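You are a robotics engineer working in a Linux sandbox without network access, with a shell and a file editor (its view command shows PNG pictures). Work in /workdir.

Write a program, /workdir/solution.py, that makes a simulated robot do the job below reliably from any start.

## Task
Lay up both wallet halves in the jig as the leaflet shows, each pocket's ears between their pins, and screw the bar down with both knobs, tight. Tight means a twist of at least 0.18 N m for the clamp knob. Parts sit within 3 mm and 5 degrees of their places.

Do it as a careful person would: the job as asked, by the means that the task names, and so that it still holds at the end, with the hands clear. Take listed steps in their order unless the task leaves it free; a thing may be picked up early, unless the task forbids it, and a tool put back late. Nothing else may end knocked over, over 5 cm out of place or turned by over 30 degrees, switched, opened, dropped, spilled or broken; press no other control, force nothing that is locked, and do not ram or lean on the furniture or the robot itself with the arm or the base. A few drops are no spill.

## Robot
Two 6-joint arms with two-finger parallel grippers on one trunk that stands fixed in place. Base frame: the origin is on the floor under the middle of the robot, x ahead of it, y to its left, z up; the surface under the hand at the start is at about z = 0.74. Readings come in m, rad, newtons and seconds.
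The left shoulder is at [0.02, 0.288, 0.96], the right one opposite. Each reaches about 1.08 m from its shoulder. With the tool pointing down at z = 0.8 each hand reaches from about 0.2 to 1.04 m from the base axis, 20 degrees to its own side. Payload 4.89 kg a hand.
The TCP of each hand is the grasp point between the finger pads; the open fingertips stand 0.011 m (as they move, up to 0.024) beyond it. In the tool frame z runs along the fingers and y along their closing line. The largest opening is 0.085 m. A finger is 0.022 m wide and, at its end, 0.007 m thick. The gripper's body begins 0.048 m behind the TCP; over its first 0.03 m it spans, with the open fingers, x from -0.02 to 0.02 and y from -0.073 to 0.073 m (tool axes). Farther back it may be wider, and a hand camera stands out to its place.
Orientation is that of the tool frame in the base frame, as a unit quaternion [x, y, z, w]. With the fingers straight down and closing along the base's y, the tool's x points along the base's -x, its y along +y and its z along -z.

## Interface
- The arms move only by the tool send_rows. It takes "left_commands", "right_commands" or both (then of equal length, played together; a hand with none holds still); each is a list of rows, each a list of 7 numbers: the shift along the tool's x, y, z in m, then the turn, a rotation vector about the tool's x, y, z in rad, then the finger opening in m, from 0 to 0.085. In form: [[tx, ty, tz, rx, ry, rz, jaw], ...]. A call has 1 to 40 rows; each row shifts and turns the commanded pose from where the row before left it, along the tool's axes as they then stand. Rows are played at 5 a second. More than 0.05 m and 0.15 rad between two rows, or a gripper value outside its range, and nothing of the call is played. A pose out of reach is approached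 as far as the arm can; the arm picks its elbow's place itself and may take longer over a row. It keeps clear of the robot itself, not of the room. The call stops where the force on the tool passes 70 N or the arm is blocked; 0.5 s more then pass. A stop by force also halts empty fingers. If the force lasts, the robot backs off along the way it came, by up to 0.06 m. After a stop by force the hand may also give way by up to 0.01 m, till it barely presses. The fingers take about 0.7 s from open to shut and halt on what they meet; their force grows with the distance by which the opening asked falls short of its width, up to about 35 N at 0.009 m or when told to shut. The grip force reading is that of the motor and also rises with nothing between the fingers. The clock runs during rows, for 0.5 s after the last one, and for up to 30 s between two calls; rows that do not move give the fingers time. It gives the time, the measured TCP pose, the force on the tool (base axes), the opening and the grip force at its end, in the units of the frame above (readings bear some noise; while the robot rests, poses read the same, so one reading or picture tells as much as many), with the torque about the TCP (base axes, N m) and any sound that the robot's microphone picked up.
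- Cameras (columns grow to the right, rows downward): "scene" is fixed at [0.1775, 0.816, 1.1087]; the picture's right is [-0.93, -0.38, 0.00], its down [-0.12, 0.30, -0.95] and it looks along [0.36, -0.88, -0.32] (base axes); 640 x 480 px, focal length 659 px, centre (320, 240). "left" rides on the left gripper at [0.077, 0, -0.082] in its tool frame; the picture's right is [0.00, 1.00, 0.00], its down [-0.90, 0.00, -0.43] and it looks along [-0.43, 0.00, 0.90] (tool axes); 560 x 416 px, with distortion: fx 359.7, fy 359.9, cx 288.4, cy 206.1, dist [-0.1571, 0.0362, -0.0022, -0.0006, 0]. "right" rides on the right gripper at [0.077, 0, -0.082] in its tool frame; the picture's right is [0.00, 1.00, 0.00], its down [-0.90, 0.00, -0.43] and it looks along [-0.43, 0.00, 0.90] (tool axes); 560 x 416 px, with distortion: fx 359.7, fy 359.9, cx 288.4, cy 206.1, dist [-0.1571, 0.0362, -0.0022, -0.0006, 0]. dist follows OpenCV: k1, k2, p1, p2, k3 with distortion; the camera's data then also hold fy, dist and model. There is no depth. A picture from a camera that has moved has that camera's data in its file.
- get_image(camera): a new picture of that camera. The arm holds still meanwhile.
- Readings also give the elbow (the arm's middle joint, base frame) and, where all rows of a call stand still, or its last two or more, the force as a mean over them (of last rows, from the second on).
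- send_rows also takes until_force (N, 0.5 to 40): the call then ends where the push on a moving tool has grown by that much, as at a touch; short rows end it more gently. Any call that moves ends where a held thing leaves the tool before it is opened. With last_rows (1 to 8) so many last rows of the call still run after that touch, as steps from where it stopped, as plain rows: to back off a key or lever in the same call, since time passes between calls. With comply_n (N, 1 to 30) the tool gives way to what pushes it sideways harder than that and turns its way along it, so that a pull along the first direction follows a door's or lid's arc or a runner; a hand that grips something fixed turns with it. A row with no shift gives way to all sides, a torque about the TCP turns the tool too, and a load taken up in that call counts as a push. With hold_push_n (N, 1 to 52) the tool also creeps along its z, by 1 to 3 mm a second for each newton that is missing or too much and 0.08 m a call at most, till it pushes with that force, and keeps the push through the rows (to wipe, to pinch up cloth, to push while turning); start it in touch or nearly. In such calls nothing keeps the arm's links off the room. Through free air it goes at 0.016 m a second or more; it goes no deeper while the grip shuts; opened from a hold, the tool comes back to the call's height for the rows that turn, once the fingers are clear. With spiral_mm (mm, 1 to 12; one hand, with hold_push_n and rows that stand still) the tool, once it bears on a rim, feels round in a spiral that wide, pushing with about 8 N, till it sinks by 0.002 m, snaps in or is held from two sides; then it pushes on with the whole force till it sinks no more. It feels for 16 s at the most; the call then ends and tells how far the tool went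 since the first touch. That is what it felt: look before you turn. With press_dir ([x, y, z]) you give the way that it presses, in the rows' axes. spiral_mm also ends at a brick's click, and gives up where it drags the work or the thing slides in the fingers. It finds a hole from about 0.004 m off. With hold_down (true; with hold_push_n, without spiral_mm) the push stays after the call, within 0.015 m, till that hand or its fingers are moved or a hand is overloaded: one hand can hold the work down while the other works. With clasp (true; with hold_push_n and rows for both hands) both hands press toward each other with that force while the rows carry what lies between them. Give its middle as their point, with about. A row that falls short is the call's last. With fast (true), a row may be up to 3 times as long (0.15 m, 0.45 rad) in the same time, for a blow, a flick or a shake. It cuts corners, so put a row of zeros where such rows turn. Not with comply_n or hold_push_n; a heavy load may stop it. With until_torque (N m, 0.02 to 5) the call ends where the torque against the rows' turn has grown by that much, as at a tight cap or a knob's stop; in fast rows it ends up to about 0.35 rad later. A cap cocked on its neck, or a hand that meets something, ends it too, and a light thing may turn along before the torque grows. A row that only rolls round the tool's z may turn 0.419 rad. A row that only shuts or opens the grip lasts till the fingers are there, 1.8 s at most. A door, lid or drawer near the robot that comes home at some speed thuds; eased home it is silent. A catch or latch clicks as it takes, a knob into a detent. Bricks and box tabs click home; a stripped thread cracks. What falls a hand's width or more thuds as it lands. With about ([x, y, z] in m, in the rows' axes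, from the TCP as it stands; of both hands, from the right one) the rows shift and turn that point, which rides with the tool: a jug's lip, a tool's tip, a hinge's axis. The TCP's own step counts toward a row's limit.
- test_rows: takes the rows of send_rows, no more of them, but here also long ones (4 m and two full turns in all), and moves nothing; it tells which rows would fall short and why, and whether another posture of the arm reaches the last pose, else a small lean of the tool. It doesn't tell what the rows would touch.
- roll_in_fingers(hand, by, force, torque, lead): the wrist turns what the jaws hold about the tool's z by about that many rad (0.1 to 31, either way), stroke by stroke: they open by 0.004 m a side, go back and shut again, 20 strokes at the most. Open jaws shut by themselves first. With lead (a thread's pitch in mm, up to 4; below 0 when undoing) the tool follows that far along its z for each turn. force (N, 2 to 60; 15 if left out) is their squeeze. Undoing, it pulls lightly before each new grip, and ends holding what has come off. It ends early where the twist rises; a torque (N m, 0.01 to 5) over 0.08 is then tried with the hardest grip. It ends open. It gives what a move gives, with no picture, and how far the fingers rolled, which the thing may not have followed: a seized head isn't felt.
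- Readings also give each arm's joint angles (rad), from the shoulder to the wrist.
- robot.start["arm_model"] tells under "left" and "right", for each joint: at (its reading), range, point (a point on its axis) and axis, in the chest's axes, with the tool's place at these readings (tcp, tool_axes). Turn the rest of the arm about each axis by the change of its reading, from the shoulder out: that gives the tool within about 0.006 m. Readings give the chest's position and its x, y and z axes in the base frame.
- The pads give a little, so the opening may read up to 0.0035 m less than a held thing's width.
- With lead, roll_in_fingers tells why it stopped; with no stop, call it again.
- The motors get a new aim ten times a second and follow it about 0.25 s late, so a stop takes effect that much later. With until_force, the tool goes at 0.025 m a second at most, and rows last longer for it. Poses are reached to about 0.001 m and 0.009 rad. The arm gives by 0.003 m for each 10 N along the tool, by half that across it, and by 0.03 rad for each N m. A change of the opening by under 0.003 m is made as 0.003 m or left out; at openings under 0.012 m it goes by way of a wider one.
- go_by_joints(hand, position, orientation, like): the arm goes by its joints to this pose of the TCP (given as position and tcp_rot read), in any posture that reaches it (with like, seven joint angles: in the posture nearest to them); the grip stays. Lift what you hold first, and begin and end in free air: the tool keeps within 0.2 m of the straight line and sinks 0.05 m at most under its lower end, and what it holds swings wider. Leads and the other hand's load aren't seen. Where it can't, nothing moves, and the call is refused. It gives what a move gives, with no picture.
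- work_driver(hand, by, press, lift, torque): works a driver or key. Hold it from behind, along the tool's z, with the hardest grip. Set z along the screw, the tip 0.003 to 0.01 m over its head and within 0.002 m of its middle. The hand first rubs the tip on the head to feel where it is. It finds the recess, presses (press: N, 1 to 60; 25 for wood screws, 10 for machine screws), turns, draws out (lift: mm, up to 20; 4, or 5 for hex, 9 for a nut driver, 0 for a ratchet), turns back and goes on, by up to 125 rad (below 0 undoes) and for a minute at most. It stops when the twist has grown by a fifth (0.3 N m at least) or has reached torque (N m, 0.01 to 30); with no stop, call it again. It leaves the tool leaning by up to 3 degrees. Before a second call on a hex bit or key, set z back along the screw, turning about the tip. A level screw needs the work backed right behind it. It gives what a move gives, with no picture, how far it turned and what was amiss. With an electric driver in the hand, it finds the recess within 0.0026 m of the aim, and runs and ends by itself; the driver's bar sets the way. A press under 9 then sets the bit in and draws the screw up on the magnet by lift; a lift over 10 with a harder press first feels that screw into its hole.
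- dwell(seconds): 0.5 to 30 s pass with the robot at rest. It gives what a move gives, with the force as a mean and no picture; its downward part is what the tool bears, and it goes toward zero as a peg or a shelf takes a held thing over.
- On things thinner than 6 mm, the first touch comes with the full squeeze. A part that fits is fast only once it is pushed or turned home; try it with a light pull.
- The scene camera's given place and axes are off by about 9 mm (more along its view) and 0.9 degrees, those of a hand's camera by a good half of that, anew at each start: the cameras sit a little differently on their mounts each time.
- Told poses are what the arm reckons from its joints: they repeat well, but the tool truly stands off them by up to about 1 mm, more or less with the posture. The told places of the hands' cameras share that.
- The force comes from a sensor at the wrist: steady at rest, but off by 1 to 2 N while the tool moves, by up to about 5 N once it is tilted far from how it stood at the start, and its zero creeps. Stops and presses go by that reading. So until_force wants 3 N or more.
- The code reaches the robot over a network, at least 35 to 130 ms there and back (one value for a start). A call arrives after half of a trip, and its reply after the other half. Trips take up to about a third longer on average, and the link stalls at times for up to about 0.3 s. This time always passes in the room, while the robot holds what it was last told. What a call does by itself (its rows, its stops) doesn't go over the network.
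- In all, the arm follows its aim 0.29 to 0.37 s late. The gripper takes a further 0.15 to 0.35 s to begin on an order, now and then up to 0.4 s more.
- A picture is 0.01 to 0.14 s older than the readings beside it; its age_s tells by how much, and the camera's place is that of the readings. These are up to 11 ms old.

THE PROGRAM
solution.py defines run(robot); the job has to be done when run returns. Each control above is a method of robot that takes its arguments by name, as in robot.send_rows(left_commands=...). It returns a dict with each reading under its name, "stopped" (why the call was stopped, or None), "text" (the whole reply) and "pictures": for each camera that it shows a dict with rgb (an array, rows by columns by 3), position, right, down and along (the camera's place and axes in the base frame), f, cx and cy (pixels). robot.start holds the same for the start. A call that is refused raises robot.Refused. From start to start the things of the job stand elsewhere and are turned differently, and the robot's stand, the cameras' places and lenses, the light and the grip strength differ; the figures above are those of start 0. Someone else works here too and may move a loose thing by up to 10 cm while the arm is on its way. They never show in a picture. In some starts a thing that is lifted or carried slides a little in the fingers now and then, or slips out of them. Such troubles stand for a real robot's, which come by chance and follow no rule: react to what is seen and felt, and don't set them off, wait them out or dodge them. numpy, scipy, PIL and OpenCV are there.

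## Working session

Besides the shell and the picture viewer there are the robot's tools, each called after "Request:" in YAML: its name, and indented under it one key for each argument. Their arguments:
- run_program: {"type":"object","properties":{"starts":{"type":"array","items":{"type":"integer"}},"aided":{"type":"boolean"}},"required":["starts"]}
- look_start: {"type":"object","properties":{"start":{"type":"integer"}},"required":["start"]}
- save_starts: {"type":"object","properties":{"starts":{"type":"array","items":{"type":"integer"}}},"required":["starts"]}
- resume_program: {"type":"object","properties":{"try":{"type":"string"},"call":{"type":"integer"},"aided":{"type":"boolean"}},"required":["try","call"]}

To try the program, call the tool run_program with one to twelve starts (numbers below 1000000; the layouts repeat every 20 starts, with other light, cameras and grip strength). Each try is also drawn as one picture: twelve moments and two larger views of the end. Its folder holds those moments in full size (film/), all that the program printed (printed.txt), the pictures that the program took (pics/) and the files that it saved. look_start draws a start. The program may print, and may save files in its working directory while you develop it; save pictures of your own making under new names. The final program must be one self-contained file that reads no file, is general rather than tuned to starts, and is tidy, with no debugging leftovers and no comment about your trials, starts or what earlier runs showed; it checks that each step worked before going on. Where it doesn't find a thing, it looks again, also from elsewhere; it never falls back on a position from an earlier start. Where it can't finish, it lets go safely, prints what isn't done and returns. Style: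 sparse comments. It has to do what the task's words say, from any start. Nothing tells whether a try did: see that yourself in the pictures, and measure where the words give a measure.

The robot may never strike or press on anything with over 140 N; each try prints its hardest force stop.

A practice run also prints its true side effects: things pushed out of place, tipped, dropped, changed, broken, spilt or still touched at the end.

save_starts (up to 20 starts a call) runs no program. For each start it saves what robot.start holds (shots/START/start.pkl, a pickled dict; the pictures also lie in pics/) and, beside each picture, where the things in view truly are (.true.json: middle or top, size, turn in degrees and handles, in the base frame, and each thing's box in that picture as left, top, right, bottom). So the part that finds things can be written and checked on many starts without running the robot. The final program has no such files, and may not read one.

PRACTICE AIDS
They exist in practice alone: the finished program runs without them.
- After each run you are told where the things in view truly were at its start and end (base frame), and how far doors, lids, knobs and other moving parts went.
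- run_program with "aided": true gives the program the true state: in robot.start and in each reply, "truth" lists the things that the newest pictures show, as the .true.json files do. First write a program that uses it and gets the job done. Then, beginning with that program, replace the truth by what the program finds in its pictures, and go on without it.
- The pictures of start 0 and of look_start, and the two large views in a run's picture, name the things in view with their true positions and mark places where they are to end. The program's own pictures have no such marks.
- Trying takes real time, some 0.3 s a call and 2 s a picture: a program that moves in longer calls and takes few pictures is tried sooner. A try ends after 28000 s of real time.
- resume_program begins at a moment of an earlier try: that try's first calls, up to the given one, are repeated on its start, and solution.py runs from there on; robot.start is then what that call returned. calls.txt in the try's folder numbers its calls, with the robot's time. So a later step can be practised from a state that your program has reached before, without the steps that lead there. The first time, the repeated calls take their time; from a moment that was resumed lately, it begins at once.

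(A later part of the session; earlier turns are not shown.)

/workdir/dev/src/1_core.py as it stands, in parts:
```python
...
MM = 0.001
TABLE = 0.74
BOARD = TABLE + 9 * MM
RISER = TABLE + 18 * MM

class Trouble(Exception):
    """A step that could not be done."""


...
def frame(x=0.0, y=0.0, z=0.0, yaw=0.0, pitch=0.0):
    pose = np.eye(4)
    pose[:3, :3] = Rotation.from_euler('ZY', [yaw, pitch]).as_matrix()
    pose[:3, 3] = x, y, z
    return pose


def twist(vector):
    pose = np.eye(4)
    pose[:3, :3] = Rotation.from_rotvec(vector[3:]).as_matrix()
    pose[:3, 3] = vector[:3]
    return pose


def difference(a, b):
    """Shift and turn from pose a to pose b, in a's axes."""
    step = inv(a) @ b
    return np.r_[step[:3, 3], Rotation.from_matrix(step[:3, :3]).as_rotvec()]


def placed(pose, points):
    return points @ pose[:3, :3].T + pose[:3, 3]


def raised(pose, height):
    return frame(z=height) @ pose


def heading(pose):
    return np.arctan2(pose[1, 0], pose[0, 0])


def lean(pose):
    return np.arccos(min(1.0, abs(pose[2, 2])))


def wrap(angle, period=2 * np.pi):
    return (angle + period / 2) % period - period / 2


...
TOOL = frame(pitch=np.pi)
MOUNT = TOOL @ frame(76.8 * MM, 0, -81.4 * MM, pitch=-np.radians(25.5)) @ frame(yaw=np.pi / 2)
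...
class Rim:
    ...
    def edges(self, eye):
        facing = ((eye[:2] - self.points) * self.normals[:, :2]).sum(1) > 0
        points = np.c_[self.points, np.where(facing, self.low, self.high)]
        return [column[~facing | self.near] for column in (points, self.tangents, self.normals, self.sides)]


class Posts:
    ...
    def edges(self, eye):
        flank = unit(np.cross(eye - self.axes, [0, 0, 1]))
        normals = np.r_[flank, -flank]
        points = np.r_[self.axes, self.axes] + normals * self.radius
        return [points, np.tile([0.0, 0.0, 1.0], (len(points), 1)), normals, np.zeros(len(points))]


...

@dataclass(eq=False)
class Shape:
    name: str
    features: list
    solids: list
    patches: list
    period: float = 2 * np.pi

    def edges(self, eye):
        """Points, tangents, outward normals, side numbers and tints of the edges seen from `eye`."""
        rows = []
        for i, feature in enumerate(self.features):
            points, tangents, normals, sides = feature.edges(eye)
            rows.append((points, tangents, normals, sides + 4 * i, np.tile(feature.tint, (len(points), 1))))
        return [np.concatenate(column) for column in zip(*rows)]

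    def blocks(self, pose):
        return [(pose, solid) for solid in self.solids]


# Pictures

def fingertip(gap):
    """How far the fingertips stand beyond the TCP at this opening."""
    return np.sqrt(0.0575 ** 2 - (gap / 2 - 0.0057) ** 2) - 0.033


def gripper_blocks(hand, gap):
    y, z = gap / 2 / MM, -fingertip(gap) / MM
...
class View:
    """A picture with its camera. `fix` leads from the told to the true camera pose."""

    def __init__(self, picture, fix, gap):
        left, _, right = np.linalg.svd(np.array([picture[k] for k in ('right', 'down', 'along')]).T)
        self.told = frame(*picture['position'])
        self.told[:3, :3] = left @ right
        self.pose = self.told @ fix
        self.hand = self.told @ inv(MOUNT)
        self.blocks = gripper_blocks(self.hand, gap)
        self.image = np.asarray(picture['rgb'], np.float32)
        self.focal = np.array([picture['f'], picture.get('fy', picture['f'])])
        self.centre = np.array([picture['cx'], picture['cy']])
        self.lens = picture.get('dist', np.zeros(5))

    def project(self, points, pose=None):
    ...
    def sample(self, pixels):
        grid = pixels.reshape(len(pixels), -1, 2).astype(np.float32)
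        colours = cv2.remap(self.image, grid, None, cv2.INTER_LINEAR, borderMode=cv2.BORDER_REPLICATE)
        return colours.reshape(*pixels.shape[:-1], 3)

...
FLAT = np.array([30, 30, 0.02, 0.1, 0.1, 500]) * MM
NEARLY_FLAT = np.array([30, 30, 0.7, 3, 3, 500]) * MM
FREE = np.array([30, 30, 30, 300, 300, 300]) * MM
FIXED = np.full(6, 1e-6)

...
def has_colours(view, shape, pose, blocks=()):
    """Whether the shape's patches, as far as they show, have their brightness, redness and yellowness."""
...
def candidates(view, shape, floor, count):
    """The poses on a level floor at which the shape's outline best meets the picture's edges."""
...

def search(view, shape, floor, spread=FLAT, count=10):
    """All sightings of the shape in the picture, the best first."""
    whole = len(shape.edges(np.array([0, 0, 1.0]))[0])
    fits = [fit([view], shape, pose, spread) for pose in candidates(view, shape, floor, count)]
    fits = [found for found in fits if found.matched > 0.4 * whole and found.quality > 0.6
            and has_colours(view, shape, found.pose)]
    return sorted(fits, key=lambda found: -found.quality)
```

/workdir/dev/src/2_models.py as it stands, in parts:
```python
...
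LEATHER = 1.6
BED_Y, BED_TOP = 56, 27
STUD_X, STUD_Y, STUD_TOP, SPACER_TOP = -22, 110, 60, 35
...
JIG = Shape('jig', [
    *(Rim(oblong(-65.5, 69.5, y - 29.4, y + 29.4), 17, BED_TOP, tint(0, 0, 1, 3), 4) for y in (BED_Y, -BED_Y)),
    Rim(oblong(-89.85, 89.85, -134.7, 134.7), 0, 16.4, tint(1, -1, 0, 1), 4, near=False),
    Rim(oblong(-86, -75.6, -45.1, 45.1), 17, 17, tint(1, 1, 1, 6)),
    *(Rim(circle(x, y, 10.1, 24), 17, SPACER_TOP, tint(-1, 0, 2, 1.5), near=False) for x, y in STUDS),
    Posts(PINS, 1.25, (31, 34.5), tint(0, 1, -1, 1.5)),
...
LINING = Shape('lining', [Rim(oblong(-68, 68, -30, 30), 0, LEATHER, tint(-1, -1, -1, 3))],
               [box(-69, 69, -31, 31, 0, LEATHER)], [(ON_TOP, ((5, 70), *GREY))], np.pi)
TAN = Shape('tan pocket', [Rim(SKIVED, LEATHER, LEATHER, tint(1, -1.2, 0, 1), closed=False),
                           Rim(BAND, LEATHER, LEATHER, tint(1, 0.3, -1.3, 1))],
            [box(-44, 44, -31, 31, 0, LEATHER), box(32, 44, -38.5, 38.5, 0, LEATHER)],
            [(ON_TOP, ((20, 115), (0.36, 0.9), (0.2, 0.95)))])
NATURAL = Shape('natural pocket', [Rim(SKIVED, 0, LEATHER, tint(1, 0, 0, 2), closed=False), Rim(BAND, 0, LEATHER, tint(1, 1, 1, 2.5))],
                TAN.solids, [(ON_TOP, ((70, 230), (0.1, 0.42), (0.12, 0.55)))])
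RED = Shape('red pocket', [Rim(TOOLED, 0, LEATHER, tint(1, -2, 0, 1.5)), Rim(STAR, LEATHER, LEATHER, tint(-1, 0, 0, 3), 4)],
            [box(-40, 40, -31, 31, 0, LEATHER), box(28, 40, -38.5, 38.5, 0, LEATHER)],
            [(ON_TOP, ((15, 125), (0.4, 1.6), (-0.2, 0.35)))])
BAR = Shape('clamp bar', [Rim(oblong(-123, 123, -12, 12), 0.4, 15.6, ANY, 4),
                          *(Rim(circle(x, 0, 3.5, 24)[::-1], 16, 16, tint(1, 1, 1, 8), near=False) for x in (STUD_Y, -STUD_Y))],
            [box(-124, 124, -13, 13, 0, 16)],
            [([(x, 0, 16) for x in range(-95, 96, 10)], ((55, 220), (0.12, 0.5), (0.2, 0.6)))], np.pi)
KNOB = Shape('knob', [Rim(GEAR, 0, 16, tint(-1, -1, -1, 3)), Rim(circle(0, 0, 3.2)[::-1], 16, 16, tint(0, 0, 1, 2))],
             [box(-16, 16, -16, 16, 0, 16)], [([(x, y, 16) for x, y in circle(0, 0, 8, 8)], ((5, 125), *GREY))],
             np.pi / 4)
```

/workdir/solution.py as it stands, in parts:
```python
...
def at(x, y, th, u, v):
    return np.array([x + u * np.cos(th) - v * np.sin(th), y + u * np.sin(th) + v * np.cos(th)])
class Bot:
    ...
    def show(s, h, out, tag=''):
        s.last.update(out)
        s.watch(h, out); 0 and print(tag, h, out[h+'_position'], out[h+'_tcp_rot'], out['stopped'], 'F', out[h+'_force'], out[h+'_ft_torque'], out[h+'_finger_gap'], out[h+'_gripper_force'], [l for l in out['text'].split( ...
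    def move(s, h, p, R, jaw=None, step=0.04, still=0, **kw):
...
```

```bash
cd /workdir/dev; python - <<'E'
s=open('src/1_core.py').read()
s=s.replace('''    """A picture with its camera. `fix` leads from the told to the true camera pose."""

    def __init__(self, picture, fix, gap):''','''    """A hand camera's picture. `fix` leads from the camera's told pose to its true one."""

    def __init__(self, picture, fix, gap, balance=1.0):''')
s=s.replace("self.image = np.asarray(picture['rgb'], np.float32)","self.image = np.float32(picture['rgb'] * balance)")
s=s.replace('''class Trouble(Exception):
    """A step that could not be done."""
''','''class Trouble(Exception):
    """A step went wrong."""
''')
s=s.replace("FREE = np.array([30, 30, 30, 300, 300, 300]) * MM\n","LOOSE = np.array([30, 30, 10, 100, 100, 500]) * MM\nGRIPPED = np.array([10, 2, 10, 20, 300, 100]) * MM\nMOUNTING = np.array([6, 6, 6, 12, 12, 12]) * MM\n")
a=s.index('def search(')
s=s[:a]+'''def search(view, shape, floor, spread, least, count=10):
    """All sightings of the shape in the picture, the best first."""
    whole = len(shape.edges(np.array([0, 0, 1.0]))[0])
    fits = [fit([view], shape, pose, spread) for pose in candidates(view, shape, floor, count)]
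    fits = [found for found in fits if found.matched > 0.6 * least * whole and found.quality > least
            and has_colours(view, shape, found.pose)]
    return sorted(fits, key=lambda found: -found.quality)
'''
open('src/1_core.py','w').write(s)
s=open('src/2_models.py').read()
s=s.replace("(0.36, 0.9), (0.2, 0.95)","(0.39, 0.9), (0.15, 0.95)").replace("(0.1, 0.42), (0.12, 0.55)","(0.1, 0.39), (0.1, 0.5)").replace("(0.12, 0.5), (0.2, 0.6)","(0.1, 0.5), (0.1, 0.6)")
s+='''

@dataclass(eq=False)
class Part:
    """A shape with the way to handle it. Lengths are in millimetres."""
    shape: Shape
    rest: float     # the height it lies on at first, in metres
    width: float    # between the fingers
    grip_x: float   # where the fingers take it
    tips: float     # height of the fingertips over its underside
    entry: float    # its underside clears the pins or studs at this height in the jig
    lowest: float   # the fingertips go no deeper into the jig than this

    @property
    def grip(self):
        return frame(self.grip_x * MM, 0, self.tips * MM + fingertip(self.width * MM))


LINING_PART = Part(LINING, RISER, 60, -22, -4, 44, BED_TOP + 1)
TAN_PART = Part(TAN, RISER, 75, 34, -5, 44, 19)
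NATURAL_PART = Part(NATURAL, RISER, 75, 34, -5, 44, 19)
RED_PART = Part(RED, RISER, 75, 30, -5, 44, 19)
BAR_PART = Part(BAR, BOARD, 24, -42, 3, 64, SPACER_TOP + 1)
KNOB_PART = Part(KNOB, BOARD, 28, 0, 3, 64, SPACER_TOP + 17)

# The leaflet's layers, bottom first, each with the x of its middle in the jig.
LAYERS = [(LINING_PART, 2), (TAN_PART, 11.5), (NATURAL_PART, -2.5), (TAN_PART, -16.5), (RED_PART, -26.5)]
'''
open('src/2_models.py','w').write(s)
E
cat > src/3_arm.py <<'E'


# The arms

OPEN = 0.085


class Arm:
    def __init__(self, robot, name):
        self.robot, self.name = robot, name
        self.side = 1 if name == 'left' else -1
        self.reply = robot.start
        self.pose = self.measured()
        self.jaw = OPEN
        self.fix, self.balance = np.eye(4), 1.0

    def read(self, what):
        return np.array(self.reply[f'{self.name}_{what}'])

    def measured(self):
        tool = frame(*self.read('position'))
        tool[:3, :3] = Rotation.from_quat(self.read('tcp_rot')).as_matrix()
        return tool @ inv(TOOL)

    def unwound(self, pose):
        """The pose's yaw, counted the way that the wrist can turn there, and its remaining tilt."""
        bearing = np.arctan2(pose[1, 3] - 0.288 * self.side, pose[0, 3] - 0.02)
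        yaw = bearing + wrap(heading(pose) - bearing)
        return np.r_[yaw, Rotation.from_matrix((frame(yaw=-yaw) @ pose)[:3, :3]).as_rotvec()]

    def send(self, steps, **options):
        rows = [[*map(float, step), float(self.jaw)] for step in steps]
        for first in range(0, len(rows), 40):
            self.reply = self.robot.send_rows(**{f'{self.name}_commands': rows[first:first + 40]}, **options)
            if self.reply['stopped']:
                break

    def move(self, target, step=0.04, touch=None):
        """Go straight to the target, or only till a push of `touch` newtons. Tell whether it got there."""
        start, end = (np.r_[pose[:3, 3], self.unwound(pose)] for pose in (self.pose, target))
        count = max(norm((end - start)[:3]) / step, abs(end - start)[3:].sum() / min(0.13, 5 * step), 1)
        if touch:
            shares = np.linspace(0, 1, int(np.ceil(count)) + 1)
        else:
            shares = (1 - np.cos(np.linspace(0, np.pi, int(np.ceil(count * np.pi / 2)) + 1))) / 2
        path = [frame(*at[:4]) @ twist(np.r_[0, 0, 0, at[4:]]) @ TOOL for at in start + np.outer(shares, end - start)]
        steps = [difference(a, b) for a, b in zip(path, path[1:])]
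        self.send(steps + [np.zeros(6)], **({'until_force': touch} if touch else {}))
        miss = difference(target, self.measured())
        arrived = not self.reply['stopped'] and norm(miss[:3]) < 6 * MM and norm(miss[3:]) < 0.05
        self.pose = target if arrived else self.measured()
        return arrived

    def go(self, target, step=0.04):
        if not self.move(target, step):
            raise Trouble(f'the {self.name} hand did not get there ({self.reply["stopped"] or "out of reach"})')

    def rise(self, height, step=0.02):
        if self.pose[2, 3] < height:
            self.move(raised(self.pose, height - self.pose[2, 3]), step)

    def grip(self, opening):
        self.jaw = np.clip(opening, 0, OPEN)
        self.send([np.zeros(6)])

    def holds(self, part):
        return abs(self.read('finger_gap') / MM - part.width - 0.5) < 3.5

    def look(self):
        picture = self.robot.get_image(camera=self.name)['pictures'][self.name]
        view = View(picture, self.fix, float(self.read('finger_gap')), self.balance)
        self.pose = view.hand
        return view
E
cat > src/4_job.py <<'E'


# The job

OVERVIEW = TABLE + 0.32
CARRY = TABLE + 0.1
JIG_LOOKOUTS = [(0.55, 0), (0.45, -0.1), (0.68, -0.1), (0.68, 0.15), (0.45, 0.15), (0.55, 0.35)]
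PART_LOOKOUTS = [(-0.08, 0.32), (-0.02, 0.3), (-0.08, 0.14), (-0.16, 0.34), (-0.06, 0.46), (-0.02, 0.0)]


def upright(pose, height):
    return frame(pose[0, 3], pose[1, 3], height, heading(pose))


def turned_toward(pose, shape, yaw):
    """Of the poses that look alike for this shape, the one that heads nearest to `yaw`."""
    return pose @ frame(yaw=shape.period * round(wrap(yaw - heading(pose)) / shape.period))


def best_fit(view, part, guess, spread, blocks=(), least=0.7):
    """Fit a part that may have swung about the line between the fingers; None if it is not there."""
    pivot = frame(part.grip_x * MM)
    fits = [fit([view], part.shape, guess, spread, blocks)]
    if fits[0].quality < 0.93:
        fits += [fit([view], part.shape, guess @ pivot @ frame(pitch=pitch) @ inv(pivot), spread, blocks)
                 for pitch in np.radians([4, -4, 9, -9, 15, -15, 22, -22, 30, -30])]
    found = max(fits, key=lambda found: found.quality + 0.03 * (found is fits[0]))
    return found.pose if found.quality > least and has_colours(view, part.shape, found.pose, blocks) else None


class Job:
    def __init__(self, robot):
        self.robot = robot
        self.arms = [Arm(robot, 'left'), Arm(robot, 'right')]
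        self.jig = None
        self.laid = []
        self.taken = None

    # The jig

    def blocks(self):
        """What hides edges in the jig."""
        things = [(JIG, np.eye(4)), *self.laid]
        return [block for shape, place in things for block in shape.blocks(self.jig @ place)]

    def find_jig(self, arm):
        near = [] if self.jig is None else [self.jig[:2, 3] - [0.08, 0]]
        for x, y in near + [(x, y * arm.side) for x, y in JIG_LOOKOUTS]:
            arm.rise(CARRY + 0.04)
            arm.move(frame(x, y, OVERVIEW))
            found = search(arm.look(), JIG, TABLE, LOOSE, 0.6)
            if found:
                self.jig = upright(found[0].pose, TABLE)
                return
        raise Trouble('the jig was not found')

    def calibrate(self, arm):
        """Find the camera's true mount and its white from views of the empty jig."""
        views = []
        for yaw, pitch, distance, y in [(0, 0.3, 0.27, 0), (-1.4, 0.15, 0.26, 0), (0, -0.2, 0.22, 0.04),
                                        (1.4, 0.15, 0.26, 0), (0, 0, 0.2, -0.04)]:
            hand = frame(yaw=yaw * arm.side, pitch=pitch)
            aim = self.jig[:3, 3] + [0, y * arm.side, BED_TOP * MM]
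            arm.move(frame(*aim - placed(hand @ MOUNT, np.array([0, 0, distance]))) @ hand)
            views.append(arm.look())
        found = fit(views, JIG, self.jig, FLAT, self.blocks(), (24, 16, 10, 6, 4, 3, 3), MOUNTING)
        if found.quality < 0.7:
            raise Trouble(f'the {arm.name} camera could not be calibrated on the jig')
        arm.fix, self.jig = found.fix, found.pose
        beds = placed(self.jig, np.array([(x, y, BED_TOP) for x in (-40, -20, 0) for y in (BED_Y, -BED_Y)]) * MM)
        white = np.median(views[0].sample(views[0].project(beds)), 0)
        arm.balance = white.mean() / white

    def track_jig(self, view, blocks=()):
        """The jig's pose as this very picture shows it; None if it is not where it was."""
        found = fit([view], JIG, self.jig, NEARLY_FLAT, [*self.blocks(), *blocks])
        if found.quality < 0.55 or found.matched < 30:
            return None
        self.jig = upright(found.pose, TABLE)
        return found.pose

    def park(self, arm):
        arm.rise(CARRY + 0.04)
        x, y = (0.6, 0) if self.jig is None else self.jig[:2, 3]
        arm.move(frame(x + PART_LOOKOUTS[0][0], y + PART_LOOKOUTS[0][1] * arm.side, OVERVIEW))

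    def survey(self):
        self.park(self.arms[1])
        for arm in self.arms:
            for last in (False, True):
                try:
                    self.find_jig(arm)
                    self.calibrate(arm)
                    break
                except Trouble:
                    if last:
                        raise
                    arm.fix = np.eye(4)
            self.park(arm)

    # Taking a part

    def find(self, arm, part):
        for x, y in PART_LOOKOUTS:
            arm.rise(CARRY + 0.04)
            arm.move(frame(self.jig[0, 3] + x, self.jig[1, 3] + y * arm.side, OVERVIEW))
            for found in search(arm.look(), part.shape, part.rest, LOOSE, 0.78):
                if all(norm((self.jig @ place - found.pose)[:2, 3]) > 8 * MM
                       for shape, place in self.laid if shape is part.shape):
                    return found.pose
        return None

    def look_closely(self, arm, part, guess):
        view = arm.look()
        pose = best_fit(view, part, guess, LOOSE)
        if pose is None:
            raise Trouble(f'the {part.shape.name} is not where it was')
        for floor in (part.rest, TABLE, BOARD):
            if abs(pose[2, 3] - floor) < 3.5 * MM and lean(pose) < 0.1:
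                return fit([view], part.shape, upright(pose, floor), FLAT).pose
        return pose

    def take(self, arm, part, pose):
        """Grip the part and lift it. Return its pose in the hand."""
        pose = turned_toward(pose, part.shape, -0.6 * arm.side if part is BAR_PART else 0)
        arm.jaw = min(OPEN, (part.width + 16) * MM)
        arm.go(raised(pose @ part.grip, 45 * MM))
        pose = self.look_closely(arm, part, pose)
        arm.go(raised(pose @ part.grip, 30 * MM), 0.01)
        for _ in range(3):
            if not arm.move(pose @ part.grip, 4 * MM, touch=6):
                raise Trouble(f'the fingers met something beside the {part.shape.name}')
            pose = self.look_closely(arm, part, pose)
            miss = difference(pose @ part.grip, arm.pose)
            if norm(miss[:3]) < 1.2 * MM and norm(miss[3:]) < 0.04:
                break
            if norm(miss[:3]) > 5 * MM or norm(miss[3:]) > 0.15:
                raise Trouble(f'the {part.shape.name} has moved')
        hold = inv(arm.pose) @ pose
        self.taken = arm, part, arm.pose
        arm.grip((part.width - 9) * MM)
        if arm.holds(part):
            arm.move(raised(arm.pose, CARRY - pose[2, 3]), 0.015)
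        if not arm.holds(part):
            raise Trouble(f'the {part.shape.name} is not in the fingers')
        return hold

    def release(self, arm, part):
        arm.grip((part.width + 8) * MM)
        self.taken = None

    def let_go(self):
        """Put back whatever is held where it was taken, and free the fingers."""
        if self.taken:
            arm, part, origin = self.taken
            if arm.holds(part) and norm((arm.pose - origin)[:3, 3]) > 3 * MM:
                above = raised(origin, CARRY - part.rest)
                arm.rise(above[2, 3])
                arm.move(above, 0.025)
                arm.move(raised(origin, 25 * MM), 0.015)
                arm.move(origin, 2 * MM, touch=4)
            self.release(arm, part)

    # Setting a part into the jig

    def align(self, arm, part, target, hold, tolerance):
        """Bring the held part to `target` in the jig, by pictures that show both. Return its hold."""
        jig = self.jig
        for _ in range(5):
            arm.move(jig @ target @ inv(hold), 0.025)
            if not arm.holds(part):
                raise Trouble(f'the {part.shape.name} slipped out')
            view = arm.look()
            pose = best_fit(view, part, arm.pose @ hold, GRIPPED, least=0.55)
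            if pose is None:
                raise Trouble(f'the {part.shape.name} is not seen in the fingers')
            if part is KNOB_PART:
                pose = pose @ frame(yaw=heading(arm.pose) - heading(pose))
            hold = inv(arm.pose) @ pose
            jig = self.track_jig(view, part.shape.blocks(pose))
            if jig is None:
                self.find_jig(arm)
                jig = self.jig
                continue
            miss = difference(jig @ target, pose)
            if norm(miss[:2]) + 0.06 * abs(miss[5]) < tolerance and norm(miss[3:5]) < 0.015 + 10 * tolerance:
                return hold, jig
        raise Trouble(f'the {part.shape.name} could not be lined up')

    def insert(self, arm, part, place, hold):
        """Carry the held part over its place, lower it in and let go."""
        high = raised(place, CARRY - TABLE - place[2, 3])
        entry = raised(place, part.entry * MM - place[2, 3])
        back = (self.jig @ high @ inv(hold))[0, 3] - arm.pose[0, 3]
        if back < -0.03:
            arm.move(frame(back) @ arm.pose, 0.025)
        hold, jig = self.align(arm, part, high, hold, 3 * MM)
        for x, y in [(0, 0), (0, 0), (0.8, 0), (-0.8, 0), (0, 0.8), (0, -0.8)]:
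            shift = frame(x * MM, y * MM)
            hold, jig = self.align(arm, part, shift @ entry, hold, 0.45 * MM)
            hand = jig @ shift @ place @ inv(hold)
            spare = hand[2, 3] - fingertip(part.width * MM) - jig[2, 3] - part.lowest * MM
            hand = raised(hand, max(0, -spare))
            arm.go(raised(hand, arm.pose[2, 3] - hand[2, 3]), 2 * MM)
            above = arm.pose
            goal = arm.measured()[2, 3] - (above - hand)[2, 3]
            arm.move(hand, 1.5 * MM, touch=6)
            if arm.measured()[2, 3] - goal < 2.2 * MM and arm.holds(part):
                return
            arm.move(raised(above, 2 * MM), 5 * MM)
        raise Trouble(f'the {part.shape.name} does not go down into its place')

    def inspect(self, arm, part, place):
        """Look at the part in the jig. Return its pose there, or None."""
        arm.rise(arm.pose[2, 3] + 45 * MM, 0.01)
        for height in (55, 80):
            arm.move(raised(upright(self.jig @ place @ part.grip, self.jig[2, 3] + place[2, 3]), height * MM + part.grip[2, 3]))
            view = arm.look()
            pose = best_fit(view, part, self.jig @ place, LOOSE, least=0.6)
            jig = self.track_jig(view, part.shape.blocks(self.jig @ place if pose is None else pose))
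            if pose is not None and jig is not None:
                return inv(jig) @ pose
        return None

    def install(self, arm, part, place):
        pose = None
        for attempts_left in reversed(range(6)):
            if pose is None:
                pose = self.find(arm, part)
            if pose is None:
                raise Trouble(f'no {part.shape.name} was found')
            try:
                hold = self.take(arm, part, pose)
                pose = None
                if part is KNOB_PART:
                    self.insert(arm, part, raised(place, 5.5 * MM), hold)
                    self.screw(arm)
                else:
                    self.insert(arm, part, place, hold)
                self.release(arm, part)
                lies = self.inspect(arm, part, place)
                if lies is not None:
                    miss = difference(place, lies)
                    if norm(miss[:2]) < 2.2 * MM and abs(miss[2]) < 2.5 * MM and lean(lies) < 0.06:
                        self.laid.append((part.shape, place))
                        self.park(arm)
                        return
                    pose = self.jig @ lies
                raise Trouble(f'the {part.shape.name} does not lie in its place')
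            except Trouble:
                if not attempts_left:
                    raise
                self.let_go()
                arm.rise(CARRY + 0.02)

    def screw(self, arm):
        for _ in range(5):
            arm.reply = self.robot.roll_in_fingers(hand=arm.name, by=15, force=15, torque=0.3, lead=1.0)
            arm.pose = arm.measured()
            if arm.reply['stopped']:
                break
        arm.reply = self.robot.roll_in_fingers(hand=arm.name, by=1, force=15, torque=0.33, lead=1.0)
        arm.pose = arm.measured()
        arm.jaw = float(arm.read('finger_gap'))

    def steps(self):
        """The leaflet's steps, as arm, part and place in the jig."""
        ahead = 1 if np.cos(heading(self.jig)) > -0.3 else -1
        for level, (part, x) in enumerate(LAYERS):
            for arm in self.arms:
                yield arm, part, frame(x * MM, ahead * arm.side * BED_Y * MM, (BED_TOP + level * LEATHER) * MM)
        arm = self.arms[1]
        bar = self.jig @ frame(STUD_X * MM, 0, SPACER_TOP * MM, np.pi / 2)
        yield arm, BAR_PART, inv(self.jig) @ turned_toward(bar, BAR, -0.6 * arm.side)
        for arm in self.arms:
            yield arm, KNOB_PART, frame(STUD_X * MM, ahead * arm.side * STUD_Y * MM, (SPACER_TOP + 16) * MM)


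def run(robot):
    job = Job(robot)
    try:
        job.survey()
        for step in job.steps():
            job.install(*step)
    except (Trouble, robot.Refused) as trouble:
        print(f'Not done: {trouble}')
        job.let_go()
    for arm in job.arms:
        job.park(arm)
E
cat > src/9_debug.py <<'E'


# ---- development logging (not part of the final program) ----
import time as _time, sys as _sys
_L = {'truth': None, 'pic': 0, 'calls': 0, 't': 0}
def _show(T): return 'None' if T is None else f'({T[0,3]*1e3:.1f} {T[1,3]*1e3:.1f} {T[2,3]*1e3:.1f}|y{np.degrees(heading(T)):.2f} p{np.degrees(-np.arcsin(T[2,0])):.2f} r{np.degrees(np.arcsin(T[2,1])):.2f})'
def _log(*a): print(f'[{_L["calls"]} {_L["t"]:.0f}s]', *a, flush=True)
_NAMES = {'jig': 'wallet jig', 'lining': 'black lining', 'tan pocket': 'tan skived pocket', 'natural pocket': 'natural skived pocket', 'red pocket': 'red tooled pocket', 'clamp bar': 'clamp bar', 'knob': 'clamp knob'}
def _true(shape, pose):
    if not _L['truth'] or pose is None: return ''
    mid = placed(pose, np.array([0, 0, {'jig': 30, 'clamp bar': 8, 'knob': 8}.get(shape.name, .8) * MM]))
    c = [t for t in _L['truth'] if t['name'] == _NAMES[shape.name]]
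    if not c: return ''
    t = min(c, key=lambda t: norm(t['centre'] - mid))
    return f'  TRUE err {((mid - t["centre"]) * 1e3).round(1)} yaw {t["yaw"]} tilt {t["tilt"]}'
class _Robot:
    def __init__(s, r): s.r = r; s.start = r.start; s.Refused = r.Refused
    def __getattr__(s, n):
        def call(**k):
            o = getattr(s.r, n)(**k); _L['calls'] += 1; _L['truth'] = o.get('truth', _L['truth']); _L['t'] = o.get('t', _L['t'])
            ex = [l for l in o['text'].split('\n') if not l.startswith(('t:', 'left', 'right', 'chest'))]
            if n != 'get_image' and (o['stopped'] or ex):
                h = k.get('hand', 'left' if 'left_commands' in k else 'right'); _log('  ROBOT', n, ex, o[h + '_position'], o[h + '_force'], o[h + '_finger_gap'])
            return o
        return call
_tinit = Trouble.__init__
def _trouble(self, *a): _log('TROUBLE', *a); _tinit(self, *a)
Trouble.__init__ = _trouble
_fit = fit
def fit(*a, **k):
    f = _fit(*a, **k); _L.setdefault('fits', []).append(f); _L['fits'] = _L['fits'][-40:]; return f
def _q(pose):
    m = [f for f in _L['fits'] if f.pose is pose]
    return f'q{m[-1].quality:.2f}/{m[-1].matched}' if m else 'best q%.2f' % max(f.quality for f in _L['fits'][-11:])
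_best = best_fit
def best_fit(view, part, guess, *a, **k):
    p = _best(view, part, guess, *a, **k)
    _log('  fit', _sys._getframe(1).f_code.co_name, _show(p), _q(p), 'inhand', _show(None if p is None else inv(view.hand) @ p), _true(part.shape, p)); return p
def _wrap(name, after):
    old = getattr(Job, name)
    def new(self, *a, **k):
        r = old(self, *a, **k); after(self, r, *a); return r
    setattr(Job, name, new)
_wrap('calibrate', lambda s, r, arm: _log('calibrated', arm.name, (difference(np.eye(4), arm.fix) * 1e3).round(1), _show(s.jig), f'q{_L["fits"][-1].quality:.2f}', arm.balance.round(2), _true(JIG, s.jig)))
_wrap('find_jig', lambda s, r, arm: _log('jig', _show(s.jig), _true(JIG, s.jig)))
_wrap('find', lambda s, r, arm, part: _log('FIND', arm.name, part.shape.name, _show(r), _q(r), _true(part.shape, r)))
_wrap('track_jig', lambda s, r, *a: _log('  jig', _show(r), f'q{_L["fits"][-1].quality:.2f}/{_L["fits"][-1].matched}'))
_wrap('align', lambda s, r, arm, part, target, *a: _log('  aligned', (difference(r[1] @ target, arm.pose @ r[0]) * 1e3).round(2)))
_wrap('insert', lambda s, r, arm, *a: _log('  inserted', arm.read('position'), arm.read('force'), arm.read('finger_gap')))
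_wrap('inspect', lambda s, r, arm, part, place: _log('INSPECT', arm.name, part.shape.name, None if r is None else (difference(place, r) * 1e3).round(1)))
_run = run
def run(robot):
    np.set_printoptions(suppress=True, linewidth=200)
    _run(_Robot(robot))
    _log('END')
E
cat > build.sh <<'E'
#!/bin/bash
# build.sh [final]
cd /workdir/dev
if [ "$1" = final ]; then cat src/[1-4]_*.py > ../solution.py; else cat src/[1-4]_*.py src/9_debug.py $1 > ../solution.py; fi
python -m pyflakes ../solution.py 2>/dev/null | grep -v redefinition; python -c "import ast;ast.parse(open('/workdir/solution.py').read())"; wc -l ../solution.py
E
chmod +x build.sh; ./build.sh
```

```text
851 ../solution.py
```

Request:
run_program:
  starts: [32]
  aided: true

```text
start 32: the program ran to its end; ended at 152 s after 83 calls; force stops 0; side effects: none; picture: runs/012_start32/film.png
truly, at the start (base frame, m): wallet jig middle [0.625, 0.02, 0.77], turned -90.0 degrees; black lining middle [0.614, 0.43, 0.759], turned -93.0 degrees; tan skived pocket middle [0.475, 0.335, 0.759], turned -93.0 degrees; natural skived pocket middle [0.47, 0.233, 0.759], turned -93.0 degrees; tan skived pocket middle [0.48, 0.437, 0.759], turned -93.0 degrees; red tooled pocket middle [0.589, 0.329, 0.759], turned -93.0 degrees; black lining middle [0.621, -0.39, 0.759], turned -91.0 degrees; tan skived pocket middle [0.487, -0.388, 0.759], turned -91.0 degrees; natural skived pocket middle [0.489, -0.184, 0.759], turned -91.0 degrees; tan skived pocket middle [0.488, -0.286, 0.759], turned -91.0 degrees; red tooled pocket middle [0.602, -0.287, 0.759], turned -91.0 degrees; clamp bar middle [0.728, -0.289, 0.757], turned -91.0 degrees; clamp knob middle [0.584, 0.227, 0.757],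 turned -93.0 degrees; clamp knob middle [0.603, -0.185, 0.757], turned -91.0 degrees; parts board middle [0.577, 0.33, 0.749], turned -93.0 degrees; parts board middle [0.59, -0.287, 0.749], turned -91.0 degrees
truly, at the end (base frame, m): wallet jig middle [0.625, 0.02, 0.77], turned -90.0 degrees; black lining middle [0.627, 0.076, 0.768], turned -90.0 degrees; tan skived pocket middle [0.475, 0.335, 0.759], turned -93.0 degrees; natural skived pocket middle [0.47, 0.233, 0.759], turned -93.0 degrees; tan skived pocket middle [0.48, 0.437, 0.759], turned -93.0 degrees; red tooled pocket middle [0.589, 0.329, 0.759], turned -93.0 degrees; black lining middle [0.621, -0.39, 0.759], turned -91.0 degrees; tan skived pocket middle [0.487, -0.388, 0.759], turned -91.0 degrees; natural skived pocket middle [0.489, -0.184, 0.759], turned -91.0 degrees; tan skived pocket middle [0.488, -0.286, 0.759], turned -91.0 degrees; red tooled pocket middle [0.602, -0.287, 0.759], turned -91.0 degrees; clamp bar middle [0.728, -0.289, 0.757], turned -91.0 degrees; clamp knob middle [0.584, 0.227, 0.757], turned -93.0 degrees; clamp knob middle [0.603, -0.185, 0.757], turned -91.0 degrees; parts board middle [0.577, 0.33, 0.749], turned -93.0 degrees; parts board middle [0.59, -0.287, 0.749], turned -91.0 degrees
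0.04 r-0.15)   TRUE err [ 1.  -0.7 -0.3] yaw -90.0 tilt 2
[40 93s]   jig (625.4 19.6 739.9|y-0.04 p-0.01 r0.04) q0.97/217
[40 93s]   aligned [-2.4   0.78 -0.04 -5.74  3.66  6.62]
[42 95s]   fit align (628.0 75.5 784.6|y-0.27 p-0.50 r-0.46) q0.88/50 inhand (21.7 -0.1 -14.7|y0.05 p-0.28 r-0.61)   TRUE err [ 1.  -1.5  0.4] yaw -90.0 tilt 1
[42 95s]   jig (625.1 19.3 740.1|y-0.06 p-0.04 r0.01) q0.90/139
[44 97s]   fit align (627.2 74.9 784.4|y-0.14 p0.17 r0.02) q0.88/52 inhand (21.7 -0.0 -15.0|y0.15 p0.12 r-0.53)   TRUE err [ 1.2 -1.1  0.2] yaw -90.0 tilt 1
[44 97s]   jig (625.2 19.2 740.2|y-0.04 p-0.04 r0.00) q0.87/137
[44 97s]   aligned [ 0.01 -0.28  0.12  0.33  3.7  -1.81]
[46 101s]   inserted [0.605  0.0762 0.7877] [0.2 0.2 0.6] 0.0601
[50 106s]   fit inspect (626.0 73.7 774.1|y0.09 p0.94 r0.10) q0.71/81 inhand (21.2 -1.8 -62.5|y-0.11 p0.49 r-0.16)   TRUE err [-1.  -2.3  6.9] yaw -90.0 tilt 0
[50 106s]   jig (625.2 19.3 739.9|y-0.03 p0.00 r0.03) q0.91/220
[50 106s] INSPECT left lining [-1.3 -1.6  7.2  1.1 16.4  2.1]
[50 106s] TROUBLE the lining does not lie in its place
[53 109s]   fit look_closely (625.8 73.7 774.6|y0.20 p1.07 r0.04) q0.71/81 inhand (22.4 0.2 -60.1|y-0.01 p0.18 r0.04)   TRUE err [-1.2 -2.3  7.4] yaw -90.0 tilt 0
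[56 113s]   fit look_closely None best q0.65 inhand None 
[56 113s] TROUBLE the lining is not where it was
[59 117s]   fit look_closely (625.8 73.4 774.7|y0.10 p1.20 r0.35) q0.71/82 inhand (22.5 -0.1 -59.0|y-0.08 p0.29 r0.35)   TRUE err [-1.2 -2.6  7.5] yaw -90.0 tilt 0
[62 121s]   fit look_closely None best q0.64 inhand None 
[62 121s] TROUBLE the lining is not where it was
[65 124s]   fit look_closely (625.5 73.3 775.2|y0.11 p1.45 r0.27) q0.71/83 inhand (22.3 0.1 -59.4|y-0.17 p0.47 r0.25)   TRUE err [-1.4 -2.7  8. ] yaw -90.0 tilt 0
[68 129s]   fit look_closely None best q0.63 inhand None 
[68 129s] TROUBLE the lining is not where it was
[71 132s]   fit look_closely (626.2 73.5 774.1|y-0.17 p0.74 r-0.22) q0.72/85 inhand (22.6 -0.3 -60.8|y0.15 p-0.40 r-0.26)   TRUE err [-0.8 -2.5  6.9] yaw -90.0 tilt 0
[74 136s]   fit look_closely None best q0.62 inhand None 
[74 136s] TROUBLE the lining is not where it was
[77 140s]   fit look_closely (626.6 74.2 772.7|y-0.03 p0.09 r-0.13) q0.74/85 inhand (23.7 0.3 -61.7|y0.15 p-0.80 r-0.26)   TRUE err [-0.4 -1.8  5.5] yaw -90.0 tilt 0
[80 144s]   fit look_closely None best q0.62 inhand None 
[80 144s] TROUBLE the lining is not where it was
Not done: the lining is not where it was
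[83 152s] END
```

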